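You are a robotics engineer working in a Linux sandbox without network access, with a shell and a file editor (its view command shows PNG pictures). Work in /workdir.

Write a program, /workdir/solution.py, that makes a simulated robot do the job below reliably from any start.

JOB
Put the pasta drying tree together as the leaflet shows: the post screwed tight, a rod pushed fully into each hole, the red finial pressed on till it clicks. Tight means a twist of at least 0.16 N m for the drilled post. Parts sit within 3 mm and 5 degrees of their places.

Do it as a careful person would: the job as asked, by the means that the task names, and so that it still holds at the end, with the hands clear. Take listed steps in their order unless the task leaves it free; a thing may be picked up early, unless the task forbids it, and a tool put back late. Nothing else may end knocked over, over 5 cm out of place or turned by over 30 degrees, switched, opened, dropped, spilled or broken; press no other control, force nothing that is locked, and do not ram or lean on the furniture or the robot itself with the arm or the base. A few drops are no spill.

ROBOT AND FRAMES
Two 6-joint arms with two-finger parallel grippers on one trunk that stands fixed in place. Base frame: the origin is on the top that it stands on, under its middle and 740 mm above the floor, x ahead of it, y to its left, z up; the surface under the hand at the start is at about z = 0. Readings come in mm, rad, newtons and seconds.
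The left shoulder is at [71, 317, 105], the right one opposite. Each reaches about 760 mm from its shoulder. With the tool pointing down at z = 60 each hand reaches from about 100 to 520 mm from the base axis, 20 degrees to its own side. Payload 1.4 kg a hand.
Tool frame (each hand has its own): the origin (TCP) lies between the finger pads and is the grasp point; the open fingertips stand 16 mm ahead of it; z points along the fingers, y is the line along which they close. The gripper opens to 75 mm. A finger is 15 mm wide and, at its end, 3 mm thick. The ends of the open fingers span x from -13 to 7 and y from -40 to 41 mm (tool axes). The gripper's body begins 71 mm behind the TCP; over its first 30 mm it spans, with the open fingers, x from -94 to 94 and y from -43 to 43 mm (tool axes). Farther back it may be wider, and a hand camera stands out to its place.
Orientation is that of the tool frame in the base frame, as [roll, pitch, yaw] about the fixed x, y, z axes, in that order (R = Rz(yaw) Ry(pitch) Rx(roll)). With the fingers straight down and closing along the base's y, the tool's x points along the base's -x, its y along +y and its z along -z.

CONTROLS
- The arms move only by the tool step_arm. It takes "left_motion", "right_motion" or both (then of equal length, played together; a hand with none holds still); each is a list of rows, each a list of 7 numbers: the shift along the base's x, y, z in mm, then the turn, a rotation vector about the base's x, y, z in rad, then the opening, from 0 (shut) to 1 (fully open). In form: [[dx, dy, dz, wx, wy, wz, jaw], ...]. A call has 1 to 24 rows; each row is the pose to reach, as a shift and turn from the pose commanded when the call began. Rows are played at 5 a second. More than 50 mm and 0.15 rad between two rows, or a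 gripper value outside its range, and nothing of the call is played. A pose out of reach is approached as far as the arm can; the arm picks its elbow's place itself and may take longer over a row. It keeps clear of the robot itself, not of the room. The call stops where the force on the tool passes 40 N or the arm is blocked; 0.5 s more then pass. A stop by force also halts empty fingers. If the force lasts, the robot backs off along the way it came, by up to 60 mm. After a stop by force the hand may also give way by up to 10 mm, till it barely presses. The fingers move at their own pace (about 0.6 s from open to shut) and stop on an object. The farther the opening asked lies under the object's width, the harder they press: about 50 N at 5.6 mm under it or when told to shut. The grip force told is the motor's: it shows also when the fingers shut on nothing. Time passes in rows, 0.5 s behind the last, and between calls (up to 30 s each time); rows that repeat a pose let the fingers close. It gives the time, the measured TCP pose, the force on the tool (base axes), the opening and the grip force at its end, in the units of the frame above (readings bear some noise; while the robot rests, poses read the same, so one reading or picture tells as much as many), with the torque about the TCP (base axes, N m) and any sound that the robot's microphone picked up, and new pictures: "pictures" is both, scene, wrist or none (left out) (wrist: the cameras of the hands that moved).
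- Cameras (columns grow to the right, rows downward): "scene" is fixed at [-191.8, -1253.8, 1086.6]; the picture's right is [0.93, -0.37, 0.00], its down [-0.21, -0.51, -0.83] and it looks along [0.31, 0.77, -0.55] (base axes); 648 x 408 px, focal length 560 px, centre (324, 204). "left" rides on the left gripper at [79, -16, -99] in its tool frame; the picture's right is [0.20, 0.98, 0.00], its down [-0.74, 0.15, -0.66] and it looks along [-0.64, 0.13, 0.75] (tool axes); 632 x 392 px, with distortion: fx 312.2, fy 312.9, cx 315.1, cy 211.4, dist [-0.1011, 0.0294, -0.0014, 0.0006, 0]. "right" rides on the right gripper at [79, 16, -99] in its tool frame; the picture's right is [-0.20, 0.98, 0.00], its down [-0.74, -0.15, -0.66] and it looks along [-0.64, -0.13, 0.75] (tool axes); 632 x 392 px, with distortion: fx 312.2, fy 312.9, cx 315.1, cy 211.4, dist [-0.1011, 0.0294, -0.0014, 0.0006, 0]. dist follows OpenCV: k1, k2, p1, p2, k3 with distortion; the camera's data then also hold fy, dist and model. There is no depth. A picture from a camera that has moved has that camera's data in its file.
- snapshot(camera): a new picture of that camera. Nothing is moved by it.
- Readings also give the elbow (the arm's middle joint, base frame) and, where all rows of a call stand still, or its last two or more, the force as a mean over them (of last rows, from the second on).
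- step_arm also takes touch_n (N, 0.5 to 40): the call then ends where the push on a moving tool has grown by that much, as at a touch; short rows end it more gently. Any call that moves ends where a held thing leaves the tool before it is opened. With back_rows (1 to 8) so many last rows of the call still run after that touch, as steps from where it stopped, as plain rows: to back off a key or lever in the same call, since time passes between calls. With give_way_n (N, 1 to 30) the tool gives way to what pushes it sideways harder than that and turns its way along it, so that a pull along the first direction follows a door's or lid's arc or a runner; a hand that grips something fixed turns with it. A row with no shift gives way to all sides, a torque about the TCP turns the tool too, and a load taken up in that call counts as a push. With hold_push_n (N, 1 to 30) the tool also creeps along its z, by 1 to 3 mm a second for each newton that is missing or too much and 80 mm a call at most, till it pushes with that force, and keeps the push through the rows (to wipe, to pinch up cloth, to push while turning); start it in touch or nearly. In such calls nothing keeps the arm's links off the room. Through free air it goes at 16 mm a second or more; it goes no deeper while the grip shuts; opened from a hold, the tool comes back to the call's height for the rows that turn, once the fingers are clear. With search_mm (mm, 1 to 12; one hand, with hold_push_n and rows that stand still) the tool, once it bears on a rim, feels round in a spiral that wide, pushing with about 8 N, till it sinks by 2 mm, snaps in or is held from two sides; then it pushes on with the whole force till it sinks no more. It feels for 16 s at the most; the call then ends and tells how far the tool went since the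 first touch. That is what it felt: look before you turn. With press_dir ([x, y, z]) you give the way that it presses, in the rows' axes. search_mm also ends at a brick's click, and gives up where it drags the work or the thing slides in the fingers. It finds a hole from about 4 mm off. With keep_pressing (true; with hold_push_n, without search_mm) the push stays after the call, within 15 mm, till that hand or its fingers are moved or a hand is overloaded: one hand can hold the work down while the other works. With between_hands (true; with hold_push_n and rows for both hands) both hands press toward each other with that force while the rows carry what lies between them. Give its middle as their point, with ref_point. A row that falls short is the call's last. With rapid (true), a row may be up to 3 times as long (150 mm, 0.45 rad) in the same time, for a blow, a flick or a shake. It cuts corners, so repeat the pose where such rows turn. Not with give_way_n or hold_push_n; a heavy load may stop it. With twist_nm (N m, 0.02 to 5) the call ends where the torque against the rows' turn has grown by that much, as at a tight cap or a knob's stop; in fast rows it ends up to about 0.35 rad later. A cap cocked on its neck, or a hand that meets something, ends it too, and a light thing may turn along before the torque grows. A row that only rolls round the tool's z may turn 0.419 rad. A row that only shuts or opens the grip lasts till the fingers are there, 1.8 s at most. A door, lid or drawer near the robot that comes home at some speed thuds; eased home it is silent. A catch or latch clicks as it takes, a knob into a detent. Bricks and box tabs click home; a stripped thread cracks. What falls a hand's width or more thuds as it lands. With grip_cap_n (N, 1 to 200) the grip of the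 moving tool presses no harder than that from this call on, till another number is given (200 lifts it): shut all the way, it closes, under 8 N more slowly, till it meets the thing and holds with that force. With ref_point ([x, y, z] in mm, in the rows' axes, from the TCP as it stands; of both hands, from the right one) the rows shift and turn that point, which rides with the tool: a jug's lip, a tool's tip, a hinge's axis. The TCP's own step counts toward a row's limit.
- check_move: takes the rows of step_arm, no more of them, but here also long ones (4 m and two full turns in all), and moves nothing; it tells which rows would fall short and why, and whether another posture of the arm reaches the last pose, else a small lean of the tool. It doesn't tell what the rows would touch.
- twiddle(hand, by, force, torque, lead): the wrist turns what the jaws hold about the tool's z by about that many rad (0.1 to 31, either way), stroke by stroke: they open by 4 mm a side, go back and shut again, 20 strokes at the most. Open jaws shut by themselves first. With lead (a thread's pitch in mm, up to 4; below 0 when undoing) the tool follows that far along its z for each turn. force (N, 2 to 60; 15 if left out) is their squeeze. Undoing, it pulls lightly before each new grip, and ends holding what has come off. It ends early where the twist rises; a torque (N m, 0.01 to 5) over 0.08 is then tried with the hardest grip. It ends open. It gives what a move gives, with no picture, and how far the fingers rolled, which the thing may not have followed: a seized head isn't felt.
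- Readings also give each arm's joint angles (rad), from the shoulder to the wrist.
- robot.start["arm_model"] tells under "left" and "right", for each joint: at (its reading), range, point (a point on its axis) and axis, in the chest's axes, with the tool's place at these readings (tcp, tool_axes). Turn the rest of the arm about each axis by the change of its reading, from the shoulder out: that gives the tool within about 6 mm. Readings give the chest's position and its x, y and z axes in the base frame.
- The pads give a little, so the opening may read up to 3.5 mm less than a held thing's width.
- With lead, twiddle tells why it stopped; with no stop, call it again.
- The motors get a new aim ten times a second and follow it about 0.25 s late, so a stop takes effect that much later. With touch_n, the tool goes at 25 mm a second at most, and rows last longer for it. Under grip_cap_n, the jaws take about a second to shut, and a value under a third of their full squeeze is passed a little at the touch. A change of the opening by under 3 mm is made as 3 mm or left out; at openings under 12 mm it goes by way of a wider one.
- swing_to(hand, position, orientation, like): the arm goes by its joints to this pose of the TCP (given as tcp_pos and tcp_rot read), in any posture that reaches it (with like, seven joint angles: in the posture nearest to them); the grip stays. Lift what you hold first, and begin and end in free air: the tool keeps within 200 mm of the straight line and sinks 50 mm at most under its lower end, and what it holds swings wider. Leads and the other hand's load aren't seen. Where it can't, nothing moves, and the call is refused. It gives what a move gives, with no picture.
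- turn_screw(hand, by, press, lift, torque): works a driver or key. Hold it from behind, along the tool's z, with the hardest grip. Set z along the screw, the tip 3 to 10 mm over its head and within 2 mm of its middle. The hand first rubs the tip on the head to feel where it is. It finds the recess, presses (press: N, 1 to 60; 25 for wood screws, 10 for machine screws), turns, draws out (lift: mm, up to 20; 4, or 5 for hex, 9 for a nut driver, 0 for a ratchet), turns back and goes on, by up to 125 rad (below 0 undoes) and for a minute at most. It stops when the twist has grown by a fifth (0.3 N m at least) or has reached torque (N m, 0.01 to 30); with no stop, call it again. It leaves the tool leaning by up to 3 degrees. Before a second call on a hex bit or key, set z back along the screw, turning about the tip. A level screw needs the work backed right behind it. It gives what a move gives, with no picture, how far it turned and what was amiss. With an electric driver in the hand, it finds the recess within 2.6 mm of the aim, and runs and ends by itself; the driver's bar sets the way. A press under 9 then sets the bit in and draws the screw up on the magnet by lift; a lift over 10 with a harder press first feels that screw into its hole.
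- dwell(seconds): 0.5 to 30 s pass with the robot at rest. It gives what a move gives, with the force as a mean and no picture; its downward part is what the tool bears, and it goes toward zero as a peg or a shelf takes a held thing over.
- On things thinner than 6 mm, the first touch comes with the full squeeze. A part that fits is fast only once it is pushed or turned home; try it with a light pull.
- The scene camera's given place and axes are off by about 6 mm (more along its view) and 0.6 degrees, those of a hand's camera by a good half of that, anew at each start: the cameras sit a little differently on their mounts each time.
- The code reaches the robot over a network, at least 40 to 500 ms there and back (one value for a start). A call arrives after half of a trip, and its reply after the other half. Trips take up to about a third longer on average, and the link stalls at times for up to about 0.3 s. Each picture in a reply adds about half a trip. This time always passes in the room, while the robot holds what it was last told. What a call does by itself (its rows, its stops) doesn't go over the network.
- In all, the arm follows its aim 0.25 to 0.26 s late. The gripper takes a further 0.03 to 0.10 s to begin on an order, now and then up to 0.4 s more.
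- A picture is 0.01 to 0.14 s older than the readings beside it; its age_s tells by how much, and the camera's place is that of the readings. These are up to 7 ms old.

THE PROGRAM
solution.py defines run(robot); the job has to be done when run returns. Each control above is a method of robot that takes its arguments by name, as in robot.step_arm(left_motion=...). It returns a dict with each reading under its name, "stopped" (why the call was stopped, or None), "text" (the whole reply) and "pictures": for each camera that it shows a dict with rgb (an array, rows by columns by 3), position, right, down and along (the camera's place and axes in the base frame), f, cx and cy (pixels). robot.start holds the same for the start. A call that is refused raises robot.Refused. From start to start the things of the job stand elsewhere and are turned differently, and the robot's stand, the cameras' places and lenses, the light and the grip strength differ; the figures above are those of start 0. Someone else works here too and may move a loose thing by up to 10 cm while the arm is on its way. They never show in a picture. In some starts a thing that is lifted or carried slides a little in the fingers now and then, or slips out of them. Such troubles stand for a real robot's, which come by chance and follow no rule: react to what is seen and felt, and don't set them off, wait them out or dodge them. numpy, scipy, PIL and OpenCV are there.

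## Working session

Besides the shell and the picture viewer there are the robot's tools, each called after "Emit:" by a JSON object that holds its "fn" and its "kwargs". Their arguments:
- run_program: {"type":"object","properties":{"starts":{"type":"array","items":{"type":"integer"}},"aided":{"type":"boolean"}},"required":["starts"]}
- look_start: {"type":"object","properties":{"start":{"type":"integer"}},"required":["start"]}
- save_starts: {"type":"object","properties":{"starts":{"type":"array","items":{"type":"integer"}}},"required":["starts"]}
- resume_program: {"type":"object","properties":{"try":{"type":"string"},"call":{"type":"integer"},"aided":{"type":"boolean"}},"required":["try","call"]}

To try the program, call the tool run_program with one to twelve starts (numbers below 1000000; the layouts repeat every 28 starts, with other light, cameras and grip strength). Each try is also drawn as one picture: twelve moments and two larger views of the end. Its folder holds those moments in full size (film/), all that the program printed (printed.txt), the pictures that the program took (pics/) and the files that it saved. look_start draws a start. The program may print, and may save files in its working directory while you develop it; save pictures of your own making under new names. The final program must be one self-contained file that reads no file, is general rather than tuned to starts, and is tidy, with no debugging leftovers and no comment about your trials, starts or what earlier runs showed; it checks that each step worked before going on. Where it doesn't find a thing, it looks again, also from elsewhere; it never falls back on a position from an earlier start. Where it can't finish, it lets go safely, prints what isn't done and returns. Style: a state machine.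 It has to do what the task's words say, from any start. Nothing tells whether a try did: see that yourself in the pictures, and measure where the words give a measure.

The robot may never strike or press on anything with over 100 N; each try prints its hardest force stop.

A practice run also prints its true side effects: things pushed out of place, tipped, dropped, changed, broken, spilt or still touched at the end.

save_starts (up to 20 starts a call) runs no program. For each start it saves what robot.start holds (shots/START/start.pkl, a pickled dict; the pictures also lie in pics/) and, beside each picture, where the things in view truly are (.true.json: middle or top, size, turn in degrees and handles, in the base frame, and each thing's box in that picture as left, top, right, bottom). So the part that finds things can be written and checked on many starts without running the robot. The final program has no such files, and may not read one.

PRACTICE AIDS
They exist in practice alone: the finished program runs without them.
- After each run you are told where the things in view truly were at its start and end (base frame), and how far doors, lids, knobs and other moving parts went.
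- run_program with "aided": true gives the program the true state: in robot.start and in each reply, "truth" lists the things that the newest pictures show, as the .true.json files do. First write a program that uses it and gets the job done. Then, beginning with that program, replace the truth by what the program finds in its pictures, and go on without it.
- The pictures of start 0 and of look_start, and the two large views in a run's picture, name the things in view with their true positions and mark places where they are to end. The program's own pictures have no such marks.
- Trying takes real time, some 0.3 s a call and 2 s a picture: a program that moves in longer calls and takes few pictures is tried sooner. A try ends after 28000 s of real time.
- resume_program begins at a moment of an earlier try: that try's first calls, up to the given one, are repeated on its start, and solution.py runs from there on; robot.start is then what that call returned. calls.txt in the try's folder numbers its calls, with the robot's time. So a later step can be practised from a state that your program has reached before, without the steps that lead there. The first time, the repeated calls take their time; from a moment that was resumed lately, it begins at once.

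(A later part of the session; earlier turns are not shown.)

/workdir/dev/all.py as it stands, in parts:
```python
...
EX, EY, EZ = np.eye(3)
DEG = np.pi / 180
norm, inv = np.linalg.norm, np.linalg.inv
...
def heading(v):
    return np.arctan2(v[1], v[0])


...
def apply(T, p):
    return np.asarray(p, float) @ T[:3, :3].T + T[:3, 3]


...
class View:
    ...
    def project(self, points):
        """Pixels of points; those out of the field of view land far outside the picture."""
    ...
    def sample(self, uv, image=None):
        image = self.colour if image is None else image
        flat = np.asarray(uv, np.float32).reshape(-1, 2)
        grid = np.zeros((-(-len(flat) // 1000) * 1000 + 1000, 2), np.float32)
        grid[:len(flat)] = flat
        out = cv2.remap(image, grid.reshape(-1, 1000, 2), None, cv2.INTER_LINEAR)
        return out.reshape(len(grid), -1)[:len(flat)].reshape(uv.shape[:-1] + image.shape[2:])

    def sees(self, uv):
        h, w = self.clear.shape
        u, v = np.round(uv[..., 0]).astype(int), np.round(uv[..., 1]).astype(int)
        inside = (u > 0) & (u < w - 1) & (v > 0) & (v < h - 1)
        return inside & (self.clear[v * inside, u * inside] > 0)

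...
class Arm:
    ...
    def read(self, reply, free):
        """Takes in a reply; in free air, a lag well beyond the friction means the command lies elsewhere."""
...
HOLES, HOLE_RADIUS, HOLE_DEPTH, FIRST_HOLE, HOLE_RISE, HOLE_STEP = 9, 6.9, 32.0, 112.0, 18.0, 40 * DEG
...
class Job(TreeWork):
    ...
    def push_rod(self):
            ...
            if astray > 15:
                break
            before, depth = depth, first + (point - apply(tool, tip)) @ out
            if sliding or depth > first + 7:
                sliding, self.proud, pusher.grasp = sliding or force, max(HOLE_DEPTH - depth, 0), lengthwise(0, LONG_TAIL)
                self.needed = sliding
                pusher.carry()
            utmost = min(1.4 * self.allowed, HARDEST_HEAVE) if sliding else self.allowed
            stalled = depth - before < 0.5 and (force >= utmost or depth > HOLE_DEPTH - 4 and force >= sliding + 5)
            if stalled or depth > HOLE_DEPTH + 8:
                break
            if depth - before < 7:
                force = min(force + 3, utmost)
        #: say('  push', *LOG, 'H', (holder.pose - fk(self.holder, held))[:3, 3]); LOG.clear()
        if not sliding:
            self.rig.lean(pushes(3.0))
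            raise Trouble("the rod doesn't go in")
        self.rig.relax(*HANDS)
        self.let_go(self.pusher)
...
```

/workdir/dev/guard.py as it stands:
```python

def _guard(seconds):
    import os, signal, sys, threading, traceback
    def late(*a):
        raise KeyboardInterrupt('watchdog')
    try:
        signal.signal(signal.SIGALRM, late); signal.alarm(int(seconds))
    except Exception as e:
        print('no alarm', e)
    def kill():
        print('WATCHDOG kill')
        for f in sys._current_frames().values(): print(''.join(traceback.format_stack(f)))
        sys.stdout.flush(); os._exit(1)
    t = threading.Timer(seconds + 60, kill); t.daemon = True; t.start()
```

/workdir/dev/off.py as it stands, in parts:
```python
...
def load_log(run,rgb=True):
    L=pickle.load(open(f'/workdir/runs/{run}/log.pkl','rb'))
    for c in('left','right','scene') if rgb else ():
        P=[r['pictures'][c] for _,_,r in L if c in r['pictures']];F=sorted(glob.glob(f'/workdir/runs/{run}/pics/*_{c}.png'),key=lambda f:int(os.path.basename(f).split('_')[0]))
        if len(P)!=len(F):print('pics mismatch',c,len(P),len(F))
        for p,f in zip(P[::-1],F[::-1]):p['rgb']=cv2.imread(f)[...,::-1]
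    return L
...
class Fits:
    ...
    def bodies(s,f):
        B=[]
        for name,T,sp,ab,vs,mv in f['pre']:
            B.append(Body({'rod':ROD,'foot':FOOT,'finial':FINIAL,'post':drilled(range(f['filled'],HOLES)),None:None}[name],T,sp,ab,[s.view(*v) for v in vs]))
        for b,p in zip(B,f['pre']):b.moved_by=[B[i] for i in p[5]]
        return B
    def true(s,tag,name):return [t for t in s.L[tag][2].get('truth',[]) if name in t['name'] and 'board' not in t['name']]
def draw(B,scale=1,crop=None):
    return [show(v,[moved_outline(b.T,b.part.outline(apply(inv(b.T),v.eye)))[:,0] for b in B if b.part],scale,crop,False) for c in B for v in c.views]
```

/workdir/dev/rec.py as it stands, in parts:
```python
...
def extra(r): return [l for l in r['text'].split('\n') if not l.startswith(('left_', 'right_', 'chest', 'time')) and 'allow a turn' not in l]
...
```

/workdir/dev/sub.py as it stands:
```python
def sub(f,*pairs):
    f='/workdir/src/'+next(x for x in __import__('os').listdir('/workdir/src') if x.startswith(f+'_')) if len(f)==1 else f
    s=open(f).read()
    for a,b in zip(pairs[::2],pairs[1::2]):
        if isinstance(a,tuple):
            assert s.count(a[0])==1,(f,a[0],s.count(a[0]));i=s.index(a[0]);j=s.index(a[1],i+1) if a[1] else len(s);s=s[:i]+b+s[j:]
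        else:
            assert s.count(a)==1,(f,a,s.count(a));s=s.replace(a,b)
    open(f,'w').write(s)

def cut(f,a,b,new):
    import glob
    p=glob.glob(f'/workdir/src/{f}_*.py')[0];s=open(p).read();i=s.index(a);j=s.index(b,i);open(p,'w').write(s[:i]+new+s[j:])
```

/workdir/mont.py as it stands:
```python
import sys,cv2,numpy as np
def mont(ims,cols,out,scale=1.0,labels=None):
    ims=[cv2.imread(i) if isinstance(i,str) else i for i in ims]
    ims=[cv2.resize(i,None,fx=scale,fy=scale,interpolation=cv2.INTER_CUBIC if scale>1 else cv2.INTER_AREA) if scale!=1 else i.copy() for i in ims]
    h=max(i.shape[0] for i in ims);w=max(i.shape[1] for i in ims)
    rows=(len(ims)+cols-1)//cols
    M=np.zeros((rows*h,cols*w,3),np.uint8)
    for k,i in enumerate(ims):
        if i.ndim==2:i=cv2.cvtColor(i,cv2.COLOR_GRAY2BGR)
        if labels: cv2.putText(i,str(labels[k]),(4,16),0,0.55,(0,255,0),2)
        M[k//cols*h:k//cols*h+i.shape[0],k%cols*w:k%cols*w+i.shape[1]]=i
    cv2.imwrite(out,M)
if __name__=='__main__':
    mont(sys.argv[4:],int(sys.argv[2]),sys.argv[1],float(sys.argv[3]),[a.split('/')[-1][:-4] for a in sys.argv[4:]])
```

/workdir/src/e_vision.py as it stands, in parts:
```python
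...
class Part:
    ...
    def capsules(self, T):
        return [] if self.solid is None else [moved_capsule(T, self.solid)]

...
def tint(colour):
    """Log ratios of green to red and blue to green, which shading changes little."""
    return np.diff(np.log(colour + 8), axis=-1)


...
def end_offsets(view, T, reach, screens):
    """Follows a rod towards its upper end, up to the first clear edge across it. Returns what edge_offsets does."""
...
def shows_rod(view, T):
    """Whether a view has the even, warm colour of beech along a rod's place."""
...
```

```bash
cd /workdir && ./o; cat /tmp/dry.txt
```

```text
== runs/037_start12
 push 8:4 11:5 14:8 17:16 17:23 20:31 20:32 23:32 H [0.3 -1.3 0.6]
 rod 335 1 needed 17 of 29.63 proud [0 0.6] 0.9 [(0.1)]
> check_rod 335 t719 r111
 left 39.13 [-3.8 0.2 0] 31.11 ([323 168 20] 22) ([323 168 168] -43)
 stroke 344 left [39.1 180 -2.9 0.1]
 left 4.4 [-9.8 -4.9 0] 31.11 ([327 173 20] -16) ([327 173 168] -80)
 plan 30.57 [166 -0.7 0] 0 hole -87.6
 off372 [1.1,-0,-0.3]:-1.91 [-0.8,0,-0.1]:4.41
 push 8:3 11:3 14:8 17:16 17:23 17:30 20:30 23:32 26:35(5) 29:39(5) 32:47(7) H [3.3 1.4 1.8]
 rod 389 2 needed 17 of 30.57 proud [0 1.] 0.9 [(0.1)]
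> check_rod 389 t851 r402

> check_rod 389 t851 r402
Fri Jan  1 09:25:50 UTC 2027
1 The tree is put together.
1 3 done [28, 28, 27, 26, 26, 26, 26, 26, 26, 28] pass 1 back 0 find 3 sim 1264 cpu 43
1 The tree is put together.
1 8 done [28, 28, 28, 28, 28, 28, 28, 28, 28, 28] pass 2 back 0 find 2 sim 1202 cpu 47
1 The tree is put together.
1 12 done [28, 30, 30, 27, 27, 27, 27, 27, 26, 28] pass 2 back 0 find 2 sim 1157 cpu 45
1 The tree is put together.
1 16 done [28, 28, 28, 28, 28, 28, 27, 27, 27, 28] pass 2 back 0 find 2 sim 1262 cpu 49
```

```bash
cd /workdir && cat > /tmp/e5.py <<'EOF'
exec(open('dev/sub.py').read())
sub('i', '''            stalled = depth - before < 0.5 and (force >= utmost or depth > HOLE_DEPTH - 4 and force >= sliding + 5)
            if stalled or depth > HOLE_DEPTH + 8:
''', '''            home = depth > HOLE_DEPTH - 4 and depth - before < 2.5 and force >= sliding + 3
            if home or depth > HOLE_DEPTH + 6 or depth - before < 0.5 and force >= utmost:
''')
EOF
python3 /tmp/e5.py && python3 build.py dev/job.py 6000 V=2 && (./dry $(seq 0 27) > /tmp/dry.txt 2>&1 &)
```

```text
(no output)
```

Emit:
{"fn": "run_program", "kwargs": {"starts": [44,45,2], "aided": true}}

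```text
start 44: the program ran to its end; ended at 2293 s after 956 calls; force stops 0; side effects: none; picture: runs/038_start44/film.png
truly, at the start (base frame, mm): pasta tree foot middle [302.0, -85.0, 20.0], turned -51.0 degrees; beech rod middle [256.0, 148.0, 24.0], turned -9.0 degrees; beech rod middle [263.0, 192.0, 24.0], turned -9.0 degrees; beech rod middle [270.0, 237.0, 24.0], turned -9.0 degrees; beech rod middle [414.0, 327.0, 14.0], turned 85.0 degrees; beech rod middle [284.0, 326.0, 24.0], turned -9.0 degrees; beech rod middle [299.0, -337.0, 24.0], turned -1.0 degrees; beech rod middle [298.0, -382.0, 24.0], turned -1.0 degrees; beech rod middle [396.0, -429.0, 21.0], turned -2.0 degrees; beech rod middle [297.0, -472.0, 24.0], turned -1.0 degrees; drilled post middle [344.0, -271.0, 35.0], turned -91.0 degrees; red finial middle [561.0, 188.0, 18.0], turned -112.0 degrees; left rod board middle [311.0, 240.0, 12.0], turned -99.0 degrees; right rod board middle [338.0, -367.0, 18.0], turned -91.0 degrees; pasta tree leaflet middle [629.0, -413.0, 133.0], turned -90.0 degrees; yellow t-shirt middle [548.0, -51.0, 32.0], its own corners (two of the hem, then the upper outer ends) [[469.0, -55.0, 1.0], [541.0, -47.0, 1.0], [597.0, -149.0, 1.0], [493.0, 26.0, 1.0]], the middle of its top edge [632.0, -73.0, 5.0], 21% lying open
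truly, at the end (base frame, mm): pasta tree foot middle [322.0, -99.0, 20.0], turned -151.0 degrees; beech rod middle [282.0, -161.0, 190.0], turned -123.0 degrees; beech rod middle [377.0, -148.0, 226.0], turned -42.0 degrees; beech rod middle [396.0, -101.0, 242.0], turned 178.0 degrees; beech rod middle [337.0, -26.0, 281.0], turned 78.0 degrees; beech rod middle [382.0, -56.0, 262.0], turned -144.0 degrees; beech rod middle [288.0, -33.0, 136.0], turned -63.0 degrees; beech rod middle [254.0, -70.0, 152.0], turned -23.0 degrees; beech rod middle [333.0, -172.0, 208.0], turned -82.0 degrees; beech rod middle [252.0, -123.0, 172.0], turned 19.0 degrees; drilled post middle [322.0, -99.0, 168.0], turned -153.0 degrees; red finial middle [438.0, -18.0, 18.0], turned -83.0 degrees; right rod board middle [338.0, -367.0, 18.0], turned -91.0 degrees; left rod board middle [313.0, 233.0, 12.0], turned -99.0 degrees; pasta tree leaflet middle [629.0, -413.0, 133.0], turned -90.0 degrees
Trouble: the post's top isn't seen.
Trouble: the post's top isn't seen.
Trouble: the post's top isn't seen.
Trouble: the post's top isn't seen.
Trouble: the right arm can't reach.
Trouble: the right arm can't reach.
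Trouble: the right arm can't reach.
Trouble: the right arm can't reach.
Not done: the finial isn't pressed on.

start 45: the program ran to its end; ended at 1913 s after 948 calls; force stops 0; side effects: none; picture: runs/038_start45/film.png
truly, at the start (base frame, mm): pasta tree foot middle [317.0, 214.0, 20.0], turned 60.0 degrees; beech rod middle [400.0, 407.0, 24.0], turned -6.0 degrees; beech rod middle [405.0, 452.0, 24.0], turned -6.0 degrees; beech rod middle [409.0, 496.0, 24.0], turned -6.0 degrees; beech rod middle [414.0, 541.0, 24.0], turned -6.0 degrees; beech rod middle [418.0, 586.0, 24.0], turned -6.0 degrees; beech rod middle [325.0, -98.0, 24.0], turned 1.0 degrees; beech rod middle [326.0, -143.0, 24.0], turned 1.0 degrees; beech rod middle [326.0, -188.0, 24.0], turned 1.0 degrees; beech rod middle [327.0, -233.0, 24.0], turned 1.0 degrees; drilled post middle [367.0, -31.0, 35.0], turned -89.0 degrees; red finial middle [693.0, 400.0, 18.0], turned 18.0 degrees; right rod board middle [365.0, -127.0, 18.0], turned -89.0 degrees; left rod board middle [450.0, 502.0, 12.0], turned -96.0 degrees; pasta tree leaflet middle [681.0, -146.0, 133.0], turned -90.0 degrees
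truly, at the end (base frame, mm): pasta tree foot middle [282.0, 146.0, 20.0], turned 70.0 degrees; beech rod middle [253.0, 78.0, 135.0], turned 67.0 degrees; beech rod middle [346.0, 109.0, 172.0], turned 149.0 degrees; beech rod middle [332.0, 201.0, 208.0], turned -133.0 degrees; beech rod middle [284.0, 220.0, 226.0], turned 88.0 degrees; beech rod middle [355.0, 157.0, 190.0], turned 8.0 degrees; beech rod middle [236.0, 205.0, 244.0], turned 128.0 degrees; beech rod middle [210.0, 164.0, 262.0], turned 167.0 degrees; beech rod middle [215.0, 114.0, 282.0], turned 25.0 degrees; drilled post middle [282.0, 146.0, 168.0], turned -23.0 degrees; red finial middle [282.0, 146.0, 317.0], turned -44.0 degrees; left rod board middle [461.0, 495.0, 12.0], turned -95.0 degrees; right rod board middle [365.0, -129.0, 18.0], turned -89.0 degrees
Trouble: the left hand missed the finial.
Trouble: the post's top isn't seen.
Trouble: the post's top isn't seen.
The tree is put together.

start 2: the program ran to its end; ended at 1802 s after 920 calls; force stops 0; side effects: pt foot on the floor; pt arm on the floor; pt arm on the floor; picture: runs/038_start2/film.png
truly, at the start (base frame, mm): pasta tree foot middle [280.0, -91.0, 20.0], turned 175.0 degrees; beech rod middle [327.0, 154.0, 24.0], turned -7.0 degrees; beech rod middle [332.0, 199.0, 24.0], turned -7.0 degrees; beech rod middle [337.0, 244.0, 24.0], turned -7.0 degrees; beech rod middle [342.0, 289.0, 24.0], turned -7.0 degrees; beech rod middle [363.0, 357.0, 14.0], turned 177.0 degrees; beech rod middle [274.0, -346.0, 24.0], turned 2.0 degrees; beech rod middle [275.0, -391.0, 24.0], turned 2.0 degrees; beech rod middle [277.0, -436.0, 24.0], turned 2.0 degrees; beech rod middle [278.0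, -481.0, 24.0], turned 2.0 degrees; drilled post middle [316.0, -278.0, 35.0], turned -88.0 degrees; red finial middle [513.0, 196.0, 26.0], turned 10.0 degrees; left rod board middle [378.0, 248.0, 12.0], turned -97.0 degrees; right rod board middle [315.0, -374.0, 18.0], turned -88.0 degrees; pasta tree leaflet middle [620.0, -430.0, 133.0], turned -88.0 degrees; yellow t-shirt middle [548.0, -51.0, 32.0], its own corners (two of the hem, then the upper outer ends) [[469.0, -55.0, 1.0], [541.0, -47.0, 1.0], [597.0, -149.0, 1.0], [493.0, 26.0, 1.0]], the middle of its top edge [632.0, -73.0, 5.0], 21% lying open
truly, at the end (base frame, mm): red finial middle [285.0, 0.0, 18.0], turned 56.0 degrees; right rod board middle [315.0, -374.0, 18.0], turned -88.0 degrees; left rod board middle [444.0, 288.0, 12.0], turned -97.0 degrees; pasta tree leaflet middle [620.0, -430.0, 133.0], turned -88.0 degrees
Trouble: the rod isn't seen in its hole.
Trouble: the post's top isn't seen.
Trouble: the post's top isn't seen.
Trouble: the tree isn't where it was.
Trouble: a move ended early (stopped in row 6 (right hand): the arm was blocked (hand on something outside); the commanded pose is now the measured one).
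Trouble: row 2 steps farther than a row can; nothing moved.
Trouble: row 2 steps farther than a row can; nothing moved.
Trouble: row 2 steps farther than a row can; nothing moved.
Trouble: row 2 steps farther than a row can; nothing moved.
Not done: the finial isn't pressed on.
```

```bash
cd /workdir && cat > oo <<'EOF'
#!/bin/bash
# oo [run] : very compact log
cd /workdir; ./o $1 | grep -v "^ stroke\|^ left \|^ plan\|^ screwed\|^> check\|^ grain\|^ post \|^ finial -\?[0-9]\|^$\|^ press [0-9.]* \[.*\] \[\]" | sed 's/ H \[.*//; s/needed.*proud//' | awk '/^ off/{printf " %s x%d", $1, NF-1; next} /^ push/{printf "%s", $0; next} {print}' | cut -c1-230
EOF
chmod +x oo; ./oo; grep -v "put together" /tmp/dry.txt | cut -c3-50 | tr -d ',' | paste - - 
```

```text
== runs/038_start2
Not done: the finial isnt pressed on.
 found True True 9 [2671 4335]
> survey 54 t52 r87
 off73 x1 off76 x1> screw_post 198 t342 r453
 fit 222 hand_over rod 0.65/20 [-0.3 1.2 -1.3]
 off241 x2 push 8:7 11:11 14:19 14:27 14:32 17:32 rod 253 0  [0 1.9] 0.9 [(0.7)]
 fit 271 hand_over rod 0.68/21 [-0.7 2.7 -1.6]
 off292 x3 push 8:5 11:11 14:20 14:28 14:31 17:31 rod 311 1  [0.7 1.2] 1.3 [(-0.2)]
 off349 x2 push 8:5 11:10 14:19 14:26 14:31 17:31 rod 361 2  [1.2 1] 0.9 [(0.7)]
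 off418 x2 push 8:4 11:5 14:9 17:14 20:22 20:30 20:33 23:33 rod 436 3  [0 0.9] 0.4 [(0.3)]
 off480 x3 push 8:4 11:7 14:11 17:16 20:24 20:32 20:33 rod 493 4  [0 0.2] 0.9 [(0.7)]
 off547 x4 push 8:5 11:6 14:11 17:18 17:24 20:30 23:33 rod 560 5  [0 2.8] 0.9 [(0.2)]
 off630 x2 push 8:4 11:5 14:7 17:13 20:21 20:28 20:33 23:33 rod 644 6  [0 -0.3] 0.9 [(0.7)]
 off691 x2 push 8:5 11:5 14:8 17:12 20:19 20:25 23:31 26:34(5) 29:34(5) TROUBLE 714 the rod isnt seen in its hole [(check_rod 2455)]
 rod 726 7  [0 1.3] 0.9 [(-0.6)]
 off773 x3 push 8:5 11:9 14:14 17:23 17:30 17:32 rod 787 8  [0 0.4] 0.4 [(0.1)]
 finial [511.3 187.6 23.8] tilt 0.45 [(nial [513 195 26] 10 0)]
 TROUBLE 840 the posts top isnt seen [(set_finial 2549) (enter 1804) (measure 2542)]
 fit 850 measure post 0.35/7 [4.8 -5.7 6.4] foot 0.00/0 [6.8 -5.3 6.4]
 TROUBLE 850 the posts top isnt seen [(set_finial 2549) (enter 1804) (measure 2542)]
 fit 856 see_tree post 0.34/59 [1.1 0.3 2.9] foot 0.52/49 [1 0.1 3]
 TROUBLE 856 the tree isnt where it was [(find_tree 2257) (see_tree 1916)]
 STOP 901 [the right wrist leant on something up to 12 N stops so far: 1 stopped in row 6 (right hand): the arm was blocked (hand on something outside); the commanded pose is now the measured one]
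 TROUBLE 901 a move ended early (stopped in row 6 (right hand): the arm was blocked (hand on something outside); the commanded pose is now the measured one) [(find_tree 2251) (search 1650) (go 1618) (follow 674) (play 659)]
 TROUBLE 902 row 2 steps farther than a row can; nothing moved [(recover 2650) (shake_down 719) (play 651) (f 2706) (call 68) (_answer 54)]
 TROUBLE 904 row 2 steps farther than a row can; nothing moved [(recover 2650) (shake_down 719) (play 651) (f 2706) (call 68) (_answer 54)]
 TROUBLE 906 row 2 steps farther than a row can; nothing moved [(recover 2650) (shake_down 719) (play 651) (f 2706) (call 68) (_answer 54)]
 TROUBLE 908 row 2 steps farther than a row can; nothing moved [(recover 2650) (shake_down 719) (play 651) (f 2706) (call 68) (_answer 54)]
> give_up 916 t1802 r3033
== runs/038_start44
Not done: the finial isnt pressed on.
 found True True 9 [1984 4996]
> survey 54 t74 r102
 off73 x1 off76 x1 off79 x1 off82 x1> screw_post 207 t439 r563
 off277 x3 push 8:5 11:8 14:13 17:21 17:27 20:33 23:34 rod 290 0  [0 0.7] 0.9 [(0.2)]
 off327 x3 push 8:4 11:5 14:7 17:13 20:20 23:29 23:33 26:34 rod 343 1  [0 21.7 0.8] 0.4 [(0.5)]
 off390 x5 push 8:5 11:7 14:13 17:20 17:27 17:33 20:33 rod 403 2  [0 0.4] 0.9 [(-0.3)]
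 fit 436 measure rod 0.69/33 [0.9 1.9 -0.5]
 off444 x3 push 8:5 11:8 14:15 17:26 17:33 20:33 rod 458 3  [0 1.4] 0.4 [(0.3)]
 off502 x4 push 8:4 11:8 14:13 17:22 17:30 17:32 rod 514 4  [0 1.2] 0.9 [(-0)]
 off551 x2 push 8:4 11:6 14:10 17:16 20:24 20:30 23:32 rod 564 5  [0.4 -0.8] 0.9 [(0.1)]
 off635 x3 push 8:12(6) 8:17 11:25(6) 11:30 14:33 17:33 rod 647 6  [0 1.2] 0.9 [(1.6)]
 off699 x4 push 8:3 11:4 14:7 17:12 20:19 20:25 23:31 26:32 rod 715 7  [0.3 -2.9] 0.4 [(-0.3)]
 off781 x2 push 8:5 11:6 14:11 17:19 17:25 20:31 23:34 26:35(4) rod 795 8  [0 -0.2] 0.9 [(-0.2)]
 finial [544.6 207.1 12.5] tilt 0.68 [(nial [561 188 18] -112 0)]
 TROUBLE 852 the posts top isnt seen [(set_finial 2549) (enter 1804) (measure 2542)]
 TROUBLE 862 the posts top isnt seen [(set_finial 2549) (enter 1804) (measure 2542)]
 TROUBLE 873 the posts top isnt seen [(set_finial 2549) (enter 1804) (measure 2542)]
 TROUBLE 883 the posts top isnt seen [(set_finial 2549) (enter 1804) (measure 2542)]
 TROUBLE 902 the right arm cant reach [(fetch_finial 2484) (look_at 1634) (go 1607)]
 TROUBLE 918 the right arm cant reach [(fetch_finial 2484) (look_at 1634) (go 1607)]
 TROUBLE 941 the right arm cant reach [(fetch_finial 2484) (look_at 1634) (go 1607)]
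 TROUBLE 955 the right arm cant reach [(fetch_finial 2484) (look_at 1634) (go 1607)]
> give_up 956 t2292 r3628
== runs/038_start45
The tree is put together.
 found True True 9 [2927 3938]
> survey 54 t57 r93
 off74 x1 off77 x1> screw_post 231 t434 r574
 off278 x3 push 8:7 11:12 14:20 14:28 14:30 rod 289 0  [1.7 0.2] 0.9 [(0.2)]
 off330 x3 push 8:4 11:9 14:19 14:27 14:31 17:31 rod 343 1  [1.2 1.4] 0.9 [(0.1)]
 off380 x2 push 8:3 11:4 14:10 17:19 17:27 17:31 20:32 rod 393 2  [0.3 0.9] 0.9 [(0.1)]
 fit 444 hand_over rod 0.69/20 [-0.1 -0.3 -0.5]
 off463 x3 push 8:4 11:9 14:17 14:26 14:32 17:32 rod 476 3  [0 1.1] 0.9 [(0.1)]
 off515 x2 push 8:3 11:3 14:8 17:14 20:22 20:30 20:31(5) rod 528 4  [0.5 0.7] 0.9 [(-0.5)]
 fit 546 hand_over rod 0.69/20 [0.1 -0.1 -0.2]
 off569 x4 push 8:4 11:9 14:16 14:22 17:31 17:31 rod 581 5  [0.6 3.1] 0.9 [(-0.7)]
 off658 x5 push 8:4 11:7 14:15 14:22 14:28 17:35 20:35 rod 671 6  [0 2.4] 0.9 [(0.1)]
 fit 722 hand_over rod 0.00/0 [0 0 0.]
 off742 x3 push 8:6 11:11 14:18 14:26 14:32 17:32(5) rod 754 7  [0.1 1.1] 0.9 [(0.2)]
 fit 782 hand_over rod 0.59/17 [0.4 0.1 -0.4]
 off799 x2 push 8:5 11:8 14:14 17:23 17:31 17:33 rod 811 8  [0 -0.5] 0.9 [(-0.7)]
 finial [690.3 411.5 10.3] tilt 102.51 [(nial [693 400 18] 18 101)]
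 TROUBLE 838 the left hand missed the finial [(fetch_finial 2505) (pick 1722) (g 2756) (close_on 1666)]
 finial [711.6 404.7 11.3] tilt 63.74 [(nial [715 393 17] 162 68)]
 TROUBLE 894 the posts top isnt seen [(set_finial 2549) (enter 1804) (measure 2542)]
 TROUBLE 909 the posts top isnt seen [(set_finial 2549) (enter 1808) (offset 1799) (measure 2542)]
 off925 x1 off927 x1 press 22.18 left [6 3 17.]
 gap [-0.1 0.1 0.9] [(post [282 146 168] -23 0) (nial [282 147 318] -44 0)]
 press 15.97 [-1.9 -0.8 -0.9] [heard: snap]
 gap [0 0 -0.1] [(post [282 146 168] -23 0) (nial [282 146 317] -44 0)]
> finish 948 t1913 r3110
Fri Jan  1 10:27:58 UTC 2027
0 done [28 28 28 28 27 27 27 27 27 28] 	1 done [28 28 28 29 28 28 28 28 27 28] 
3 done [28 28 27 26 26 26 26 26 26 28] 	2 done [28 28 28 28 28 28 27 27 27 28] 
4 done [28 28 28 28 28 28 27 27 27 28] 	5 done [28 28 27 26 26 26 26 26 26 28] 
6 done [28 28 28 28 28 28 28 28 27 28] 	7 done [28 28 28 28 28 28 28 28 28 28] 
8 done [28 28 28 28 28 28 28 28 28 28] 	9 done [29 29 30 30 27 27 27 27 26 28] 
10 done [28 28 28 27 26 26 26 26 26 28]	11 done [28 28 28 28 26 26 26 26 26 28]
12 done [28 30 30 27 27 27 27 27 26 28]	13 done [28 28 28 28 29 29 29 29 29 28]
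14 done [29 30 30 27 27 27 27 27 26 28]	15 done [29 30 30 27 27 27 27 27 26 28]
16 done [28 28 28 28 28 28 27 27 27 28]	   ! grip_afresh 9 the grip is of no use []
   ! fetch_finial 9 the finial is out of reach [	   ! grip_afresh 9 the grip is of no use []
Not done: the finial isn't pressed on.	17 FAIL [29 30 30 27 27 27 27 26 28 28]
18 done [29 29 30 30 27 27 27 27 26 28]	19 done [28 30 30 29 27 27 28 28 28 28]
20 done [28 28 28 28 28 28 28 28 28 28]	
```

```bash
cd /workdir; cat > dev/t45.py <<'EOF'
exec(open('/workdir/dev/off.py').read())
I=[]
for run,ns in(('038_start2',(838,840,850)),('038_start44',(850,852)),('038_start45',(894,909,925)),('033_start12',(1022,))):
  S=Fits(run)
  for n in ns:
    f=[f for f in S.F if f['n']<=n][-1];B=S.bodies(f)
    for b,T in zip(B,f['T']):b.T=T
    print(run,f['n'],f['q'][0],[(t['centre'],t['yaw'],t['tilt']) for k in('post','finial') for t in S.true(f['n'],k)])
    I+=[cv2.resize(draw(B)[0],(474,294))]
cv2.imwrite('/tmp/a.png',np.vstack([np.hstack(I[i:i+3]) for i in(0,3,6)]))
L=load_log('038_start2',False)
for n in range(834,862):
    k,a,r=L[n];print(n,k,{x[0]:len(v) for x,v in a.items() if 'motion' in x},extra(r),[(t['name'][-4:],t['centre'],t['tilt']) for t in r.get('truth',[]) if 'post' in t['name'] or 'finial' in t['name']] if k=='snapshot' else '')
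EOF
python3 dev/t45.py | sed 's/\.0\b//g; s/np.float64//'
```

```text
038_start2 838 ((1), 59) [([322, -79, 168], -144, 0), ([321, -83, 355], -3, 2)]
038_start2 840 ((1), 18) [([322, -79, 168], -144, 0), ([321, -84, 335], -3, 3)]
038_start2 850 ((0.35), 7) [([322, -79, 168], -144, 0), ([323, -79, 339], -3, 0)]
038_start44 850 ((1), 59) [([322, -99, 168], -153, 0), ([320, -100, 358], -117, 1)]
038_start44 852 ((1), 18) [([322, -99, 168], -153, 0), ([321, -101, 341], -117, 2)]
038_start45 894 ((0.95), 19) [([282, 146, 168], -23, 0), ([281, 142, 338], -52, 3)]
038_start45 909 ((0.9047619047619048), 19) [([282, 146, 168], -23, 0), ([282, 144, 334], -56, 4)]
038_start45 925 ((0.9545454545454546), 21) [([282, 146, 168], -23, 0), ([282, 146, 332], -44, 4)]
033_start12 1022 ((1), 21) [([317, 172, 168], 16, 0), ([317, 173, 334], 8, 1)]
834 step_arm {'r': 5} [] 
835 step_arm {'r': 14} [] 
836 step_arm {'r': 14} [] 
837 step_arm {'l': 24} [] 
838 snapshot {} ['taken'] [('post', [322, -79, 168], 0), ('nial', [321, -83, 355], 2)]
839 step_arm {'l': 2} [] 
840 snapshot {} ['taken'] [('post', [322, -79, 168], 0), ('nial', [321, -84, 335], 3)]
841 step_arm {'l': 10} [] 
842 step_arm {'r': 10} [] 
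843 step_arm {'l': 15} [] 
844 snapshot {} ['taken'] [('post', [322, -79, 168], 0), ('nial', [351, 125, 313], 83)]
845 step_arm {'l': 14} [] 
846 snapshot {} ['taken'] [('post', [322, -79, 168], 0), ('nial', [192, 54, 282], 51)]
847 step_arm {'l': 10} [] 
848 snapshot {} ['taken'] [('post', [322, -79, 168], 0), ('nial', [324, -79, 358], 1)]
849 step_arm {'l': 4} [] 
850 snapshot {} ['taken'] [('post', [322, -79, 168], 0), ('nial', [323, -79, 339], 0)]
851 step_arm {'l': 10} [] 
852 step_arm {'r': 10} [] 
853 step_arm {'l': 12} [] 
854 snapshot {} ['taken'] [('post', [322, -79, 168], 0), ('nial', [264, 92, 255], 68)]
855 step_arm {'l': 15} [] 
856 snapshot {} ['taken'] [('post', [322, -79, 168], 0), ('nial', [184, 7, 283], 51)]
857 step_arm {'l': 10} [] 
858 step_arm {'r': 10} [] 
859 step_arm {'l': 18} [] 
860 snapshot {} ['taken'] [('post', [354, -91, 168], 0), ('nial', [429, -334, 153], 70)]
861 step_arm {'l': 21} ['the left forearm leant on something, up to 7 N'] 
```

View /tmp/a.png

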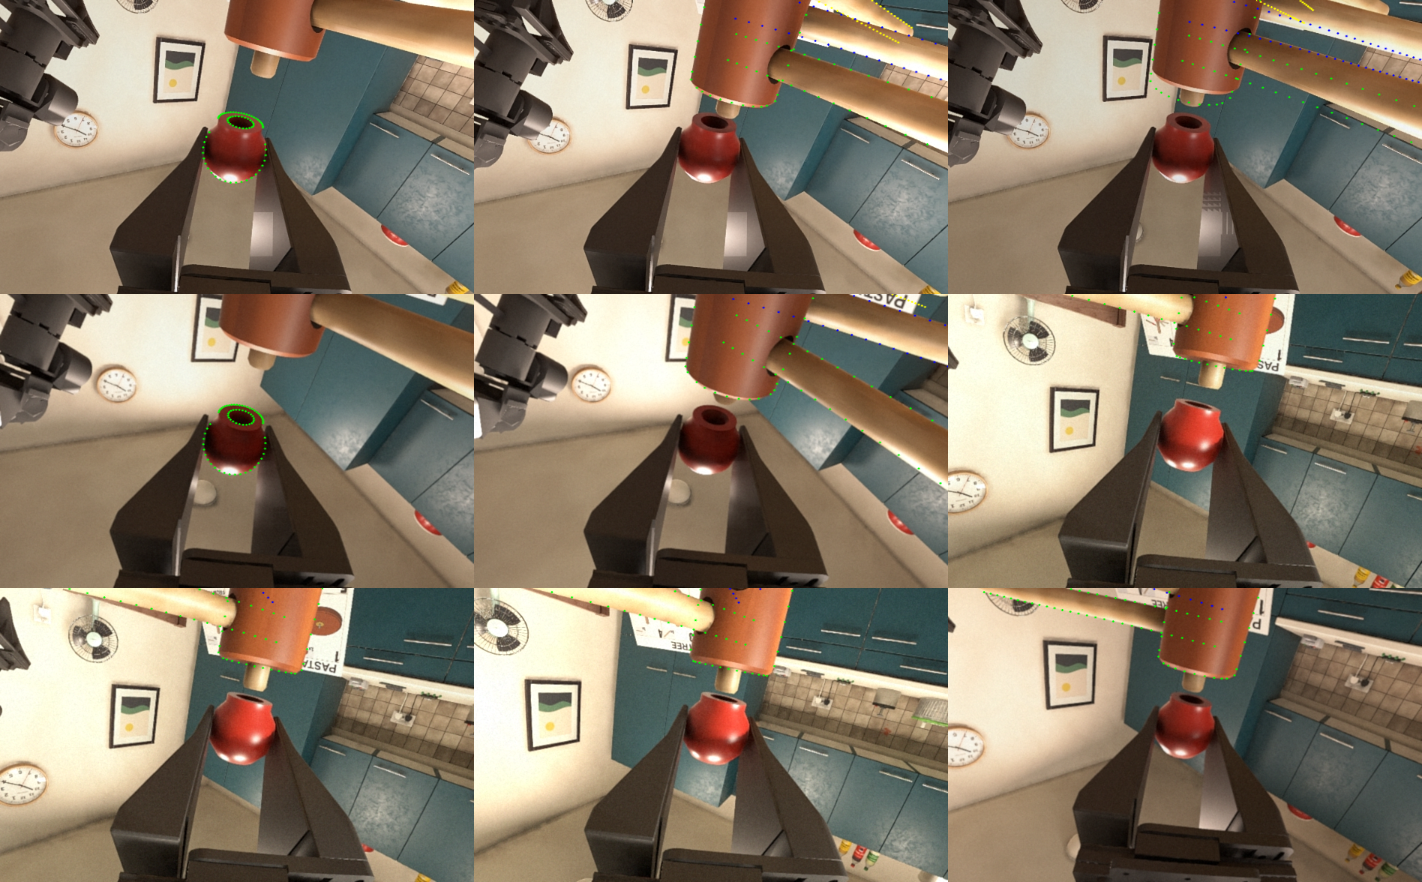

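```bash
cd /workdir && grep -n "^def find_foot" -B16 -A22 src/e_vision.py | cut -d- -f2- ; grep -n "^def with_holes" -A26 src/e_vision.py | cut -d- -f2-; cat > dev/t46.py <<'EOF'
exec(open('/workdir/dev/off.py').read())
I=[]
S=Fits('038_start2')
for f in S.F:
    if f['n'] in(846,856) or 700<f['n']<=714:
        B=S.bodies(f);print(f['n'],f['who'],np.array(f['q'][0]),np.array(f['q'][-2]),B[0].T[:3,3],round(heading(B[0].T[:3,0])/DEG),f['T'][0][:3,3],round(heading(f['T'][0][:3,0])/DEG))
        for b,T in zip(B,f['T']):b.T=T
        if f['n'] in(706,708,856) or len(B)>3 and f['n']==846:I+=[cv2.resize(i,(474,294)) for i in draw(B)]
cv2.imwrite('/tmp/a.png',np.vstack([np.hstack(I[i:i+3]) for i in(0,3)]))
EOF
python3 dev/t46.py
```

```text
def table_grid(step, z, middle=(420, 0), half=(400, 860)):
    x, y = np.meshgrid(*(m + np.arange(-h, h + 0.1, step) for m, h in zip(middle, half)), indexing="ij")
    return np.stack([x, y, np.full(x.shape, float(z))], -1)


def disc(radius):
    a = np.arange(-int(radius), int(radius) + 1)
    mask = (np.hypot(a, a[:, None]) <= radius).astype(float)
    return mask / mask.sum()


def peaks(score, size, floor, most):
    found = np.argwhere((score == ndimage.maximum_filter(score, size)) & (score > floor))
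    return [tuple(i) for i in sorted(found, key=lambda i: -score[tuple(i)])[:most]]


387:def find_foot(views):
    grid = table_grid(5, FOOT_HEIGHT)
    wood = vote(views, grid, stained, min(2, len(views)))
    score = 2 * cv2.filter2D(wood, -1, disc(17)) - 1.3 * cv2.filter2D(wood, -1, disc(24))
    fits = [fit(views, FOOT, pose(p=grid[i]), [20, 20, 6, 0.015, 0.015, 0], (16, 10, 5, 3, 2))
            for i in peaks(score, 21, 0.25, 4)]
    return max((f for f in fits if f.share > 0.45 and f.count > 25), key=lambda f: f.count * f.share, default=None)


def foot_grain(view, T, screens):
    """The fine pattern of the foot's top face, by radius and degree; 0 where it is hidden."""
    points = T[:3, 3] + np.multiply.outer(np.arange(30, 76), ring(360))
    uv = view.project(points)
    seen = view.sees(uv) & ~hidden(view.eye, points, view.screens + screens) & (stained(view.sample(uv)) > 0.1)
    light = np.log(view.sample(uv).sum(-1) + 30)
    fine, coarse = (ndimage.gaussian_filter(light, size, mode=("nearest", "wrap")) for size in (1, 3))
    return np.clip(fine - coarse, -0.03, 0.03) * ndimage.minimum_filter(seen, 13, mode=("nearest", "wrap"))


def grain_turn(before, after):
    """How far the foot has plainly turned clockwise between two pictures of its grain, and how well they match."""
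    turns = np.arange(-20, 150)
    pairs = ((before, np.roll(after, turn, 1)) for turn in turns)
432:def with_holes(views, T, filled=0, swing=np.pi):
    """The post turned about its axis so that its holes and rods lie where the views show them, and how well they do."""
    turns = np.arange(-swing, swing, 1.2 * DEG if filled else 3 * DEG)
    contrast = hole_contrast(views, T, turns, range(filled, HOLES))
    for k in range(filled):
        ways = np.array([level(turn + k * HOLE_STEP) for turn in turns]) @ T[:3, :3].T
        total, count = rod_contrast(views, apply(T, hole_mouth(k)[2] * EZ) + np.multiply.outer(np.arange(30, 155, 12), ways), ways)
        contrast += (total - 0.02 * count).sum(0) / 2
    return contrast.max(), T @ pose(rot(EZ * turns[(contrast - 0.1 * abs(turns) / swing).argmax()]))


def bar(length, width, a):
    r = np.arange(-34, 35)
    along, across = r[:, None] * np.cos(a) + r * np.sin(a), r * np.cos(a) - r[:, None] * np.sin(a)
    mask = ramp(abs(along), length / 2 + 0.5, length / 2 - 0.5) * ramp(abs(across), width / 2 + 0.5, width / 2 - 0.5)
    return mask / mask.sum()


def find_lying_post(views):
    grid, turns = table_grid(5, 30), np.arange(0, 180, 4) * DEG
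    wood = vote(views, grid, stained, min(2, len(views)))
    score = np.array([cv2.filter2D(wood, -1, 1.6 * (bar(55, 8, a) - bar(61, 20, a))) for a in turns])
    middle, fits = EZ * POST_LENGTH / 2, []
    for i in peaks(score.max(0), 21, 0.2, 4):
        T = pose(frame_along(level(turns[score[(slice(None), *i)].argmax()])), grid[i]) @ pose(p=-middle)
        spread = [15, 15, 20, 0.08, 0.08, 0.2]
        rough = fit(views, POST_SIDES, T, spread, (14, 8, 4), about=middle)
706 see_rod [ 0.9 82. ] [ 0.9 28. ] [326.3 -97.1  24.2] -166 [320.6 -97.   23.4] -164
708 see_rod [ 0.9 54. ] [ 0.5 16. ] [326.3 -97.1  24.2] -166 [320.4 -97.1  23.7] -164
710 see_rod [ 1. 79.] [ 1. 32.] [326.3 -97.1  24.2] -166 [322.2 -95.2  23.6] -164
712 see_rod [ 0.9 39. ] [ 0.7 23. ] [326.3 -97.1  24.2] -166 [319.7 -96.9  23.5] -164
714 see_rod [ 0.9 74. ] [ 1. 32.] [326.3 -97.1  24.2] -166 [322.4 -95.1  23. ] -164
846 see_tree [  0.7 126. ] [ 0.9 76. ] [314.5 -81.8  24.3] 124 [315.4 -81.3  23.6] 124
846 see_tree [  0.8 118. ] [ 0.6 52. ] [315.7 -81.4  24.3] 125 [315.4 -81.7  23.8] 125
856 see_tree [ 0.3 59. ] [ 0.5 49. ] [ 560. -703.   22.] 125 [ 561.  -702.8   25. ] 125
```

View /tmp/a.png

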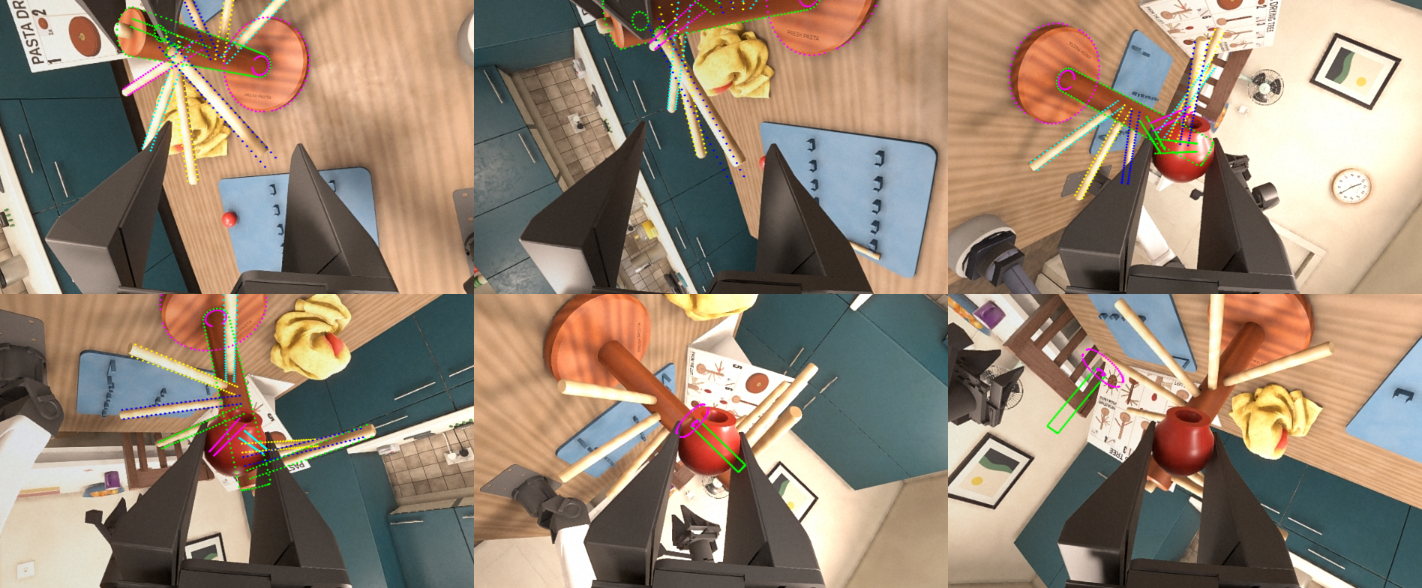

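```bash
cd /workdir && grep -n "^def end_offsets" -A28 src/e_vision.py | cut -d- -f2-; cat > dev/t47.py <<'EOF'
exec(open('/workdir/dev/off.py').read())
np.set_printoptions(precision=2)
for run in('038_start2','038_start44'):
  S=Fits(run);o=[]
  for f in S.F:
    if f['who']=='see_rod':
        B=S.bodies(f);v=B[-1].views[0];T=f['T'][-2];uv=v.project(apply(T,np.outer(np.arange(-50,61,5),EZ)));uv=uv[v.sees(uv)];t=tint(v.sample(uv))
        for b,X in zip(B,f['T']):b.T=X
        sc=v.screens+[c for b in B[:-2] for c in b.part.capsules(b.T)];e=end_offsets(v,T,20,sc)
        if not(shows_rod(v,T) and (e[3]>.5).any()):print(f['n'],np.array(f['q'][-2]),np.median(t,0),'%.2f'%np.percentile(norm(t-np.median(t,0),axis=1),75),e[2],e[3],end_offsets(v,T,20,[])[2:])
EOF
python3 dev/t47.py
```

```text
205:def end_offsets(view, T, reach, screens):
    """Follows a rod towards its upper end, up to the first clear edge across it. Returns what edge_offsets does."""
    eye, axis = apply(inv(T), view.eye) - EZ * ROD_LENGTH / 2, T[:3, 2]
    out = np.array([level(heading(eye) + a) for a in np.linspace(-0.7, 0.7, 9)])
    arcs = apply(T, (ROD_RADIUS - 0.3) * np.array([out, -out[::-1] if eye[2] > 0 else out]) + (ROD_LENGTH / 2 - 0.3) * EZ)
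    arcs = arcs[:, view.sees(view.project(arcs[1])) & ~hidden(view.eye, arcs[1] - 3 * axis, screens)]
    points, uv = arcs[1], view.project(arcs)
    if len(points) < 5 or norm(unit(eye)[:2]) < 0.25:
        return points[:0], uv[0, :0], np.zeros(0), np.zeros(0)
    normal = unit(view.project(arcs + axis) - uv)
    span = max(3.0, reach * view.f[0] / max((points[0] - view.eye) @ view.camera[:3, 2], 30))
    steps = np.arange(-np.ceil(span) - 8, span + 4, 0.5)
    lines = uv[:, :, None] + steps[:, None] * normal[:, :, None]
    shown = ndimage.minimum_filter1d(view.sees(lines), 9, 2)
    slope = ndimage.gaussian_filter(np.sqrt(view.sample(lines) + 5), (0, 0.7, 1.8, 0), order=(0, 0, 1, 0), mode="nearest")
    near, far = (np.sqrt(norm(slope, axis=-1)) * shown).sum(1) / np.maximum(shown.sum(1), 5)
    clear = np.minimum([near, far], 0.8 * CLEAR_EDGE + 0.2 * np.array([near, far]))
    score = [0.3, 0.7] @ clear - 0.9 * np.r_[np.full(7, np.inf), np.maximum.accumulate(clear[0])[:-7]] - 0.06 * (steps / span) ** 2
    score[(far < ndimage.maximum_filter1d(far, 9)) | (abs(steps) > span)] = -1
    best = score[1:-1].argmax() + 1
    a, b, c = far[best - 1:best + 2]
    offset = steps[best] + 0.5 * np.clip((c - a) / max(2 * (2 * b - a - c), 1e-6), -1, 1)
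    return points, normal[1], np.full(len(points), offset), np.full(len(points), np.clip(score[best] / 0.1, 0, 2))


class Body:
    """Something whose pose is to be fitted: a part, or a hand with its views.

    spread is how far off T may be, or how far it may have slipped on its carrier: shifts and turns about
305 [ 1. 32.] [ 0.  -0.1] 0.09 [-22.65 -22.65 -22.65 -22.65 -22.65 -22.65 -22.65 -22.65 -22.65] [2. 2. 2. 2. 2. 2. 2. 2. 2.] (array([-22.65, -22.65, -22.65, -22.65, -22.65, -22.65, -22.65, -22.65, -22.65]), array([2., 2., 2., 2., 2., 2., 2., 2., 2.]))
308 [ 0.53 17.  ] [-0.01 -0.13] 0.24 [-21.6 -21.6 -21.6 -21.6 -21.6 -21.6 -21.6 -21.6 -21.6] [1.09 1.09 1.09 1.09 1.09 1.09 1.09 1.09 1.09] (array([-21.6, -21.6, -21.6, -21.6, -21.6, -21.6, -21.6, -21.6, -21.6]), array([1.09, 1.09, 1.09, 1.09, 1.09, 1.09, 1.09, 1.09, 1.09]))
433 [ 1. 32.] [-0.   -0.09] 0.06 [-23.55 -23.55 -23.55 -23.55 -23.55 -23.55 -23.55 -23.55 -23.55] [2. 2. 2. 2. 2. 2. 2. 2. 2.] (array([-23.55, -23.55, -23.55, -23.55, -23.55, -23.55, -23.55, -23.55, -23.55]), array([2., 2., 2., 2., 2., 2., 2., 2., 2.]))
706 [ 0.88 28.  ] [-0.01 -0.12] 0.09 [-20.9 -20.9 -20.9 -20.9 -20.9 -20.9 -20.9 -20.9 -20.9] [2. 2. 2. 2. 2. 2. 2. 2. 2.] (array([-20.9, -20.9, -20.9, -20.9, -20.9, -20.9, -20.9, -20.9, -20.9]), array([2., 2., 2., 2., 2., 2., 2., 2., 2.]))
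708 [ 0.5 16. ] [ 0.   -0.09] 0.10 [-24.58 -24.58 -24.58 -24.58 -24.58 -24.58 -24.58 -24.58 -24.58] [1.83 1.83 1.83 1.83 1.83 1.83 1.83 1.83 1.83] (array([-24.58, -24.58, -24.58, -24.58, -24.58, -24.58, -24.58, -24.58, -24.58]), array([1.83, 1.83, 1.83, 1.83, 1.83, 1.83, 1.83, 1.83, 1.83]))
710 [ 1. 32.] [ 0.   -0.02] 0.04 [] [] (array([], dtype=float64), array([], dtype=float64))
712 [ 0.72 23.  ] [-0.02 -0.15] 0.11 [-1.05 -1.05 -1.05 -1.05 -1.05 -1.05 -1.05 -1.05 -1.05] [0.35 0.35 0.35 0.35 0.35 0.35 0.35 0.35 0.35] (array([-1.05, -1.05, -1.05, -1.05, -1.05, -1.05, -1.05, -1.05, -1.05]), array([0.35, 0.35, 0.35, 0.35, 0.35, 0.35, 0.35, 0.35, 0.35]))
714 [ 1. 32.] [ 0.   -0.04] 0.04 [-23.14 -23.14 -23.14 -23.14 -23.14 -23.14 -23.14 -23.14 -23.14] [2. 2. 2. 2. 2. 2. 2. 2. 2.] (array([-23.14, -23.14, -23.14, -23.14, -23.14, -23.14, -23.14, -23.14, -23.14]), array([2., 2., 2., 2., 2., 2., 2., 2., 2.]))
785 [ 0.5 16. ] [-0.   -0.11] 0.09 [29.28 29.28 29.28 29.28 29.28 29.28 29.28 29.28 29.28] [1.4 1.4 1.4 1.4 1.4 1.4 1.4 1.4 1.4] (array([29.28, 29.28, 29.28, 29.28, 29.28, 29.28, 29.28, 29.28, 29.28]), array([1.4, 1.4, 1.4, 1.4, 1.4, 1.4, 1.4, 1.4, 1.4]))
456 [ 0.91 29.  ] [-0.06 -0.29] 0.18 [-22.65 -22.65 -22.65 -22.65 -22.65 -22.65 -22.65 -22.65 -22.65] [2. 2. 2. 2. 2. 2. 2. 2. 2.] (array([-22.65, -22.65, -22.65, -22.65, -22.65, -22.65, -22.65, -22.65, -22.65]), array([2., 2., 2., 2., 2., 2., 2., 2., 2.]))
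```

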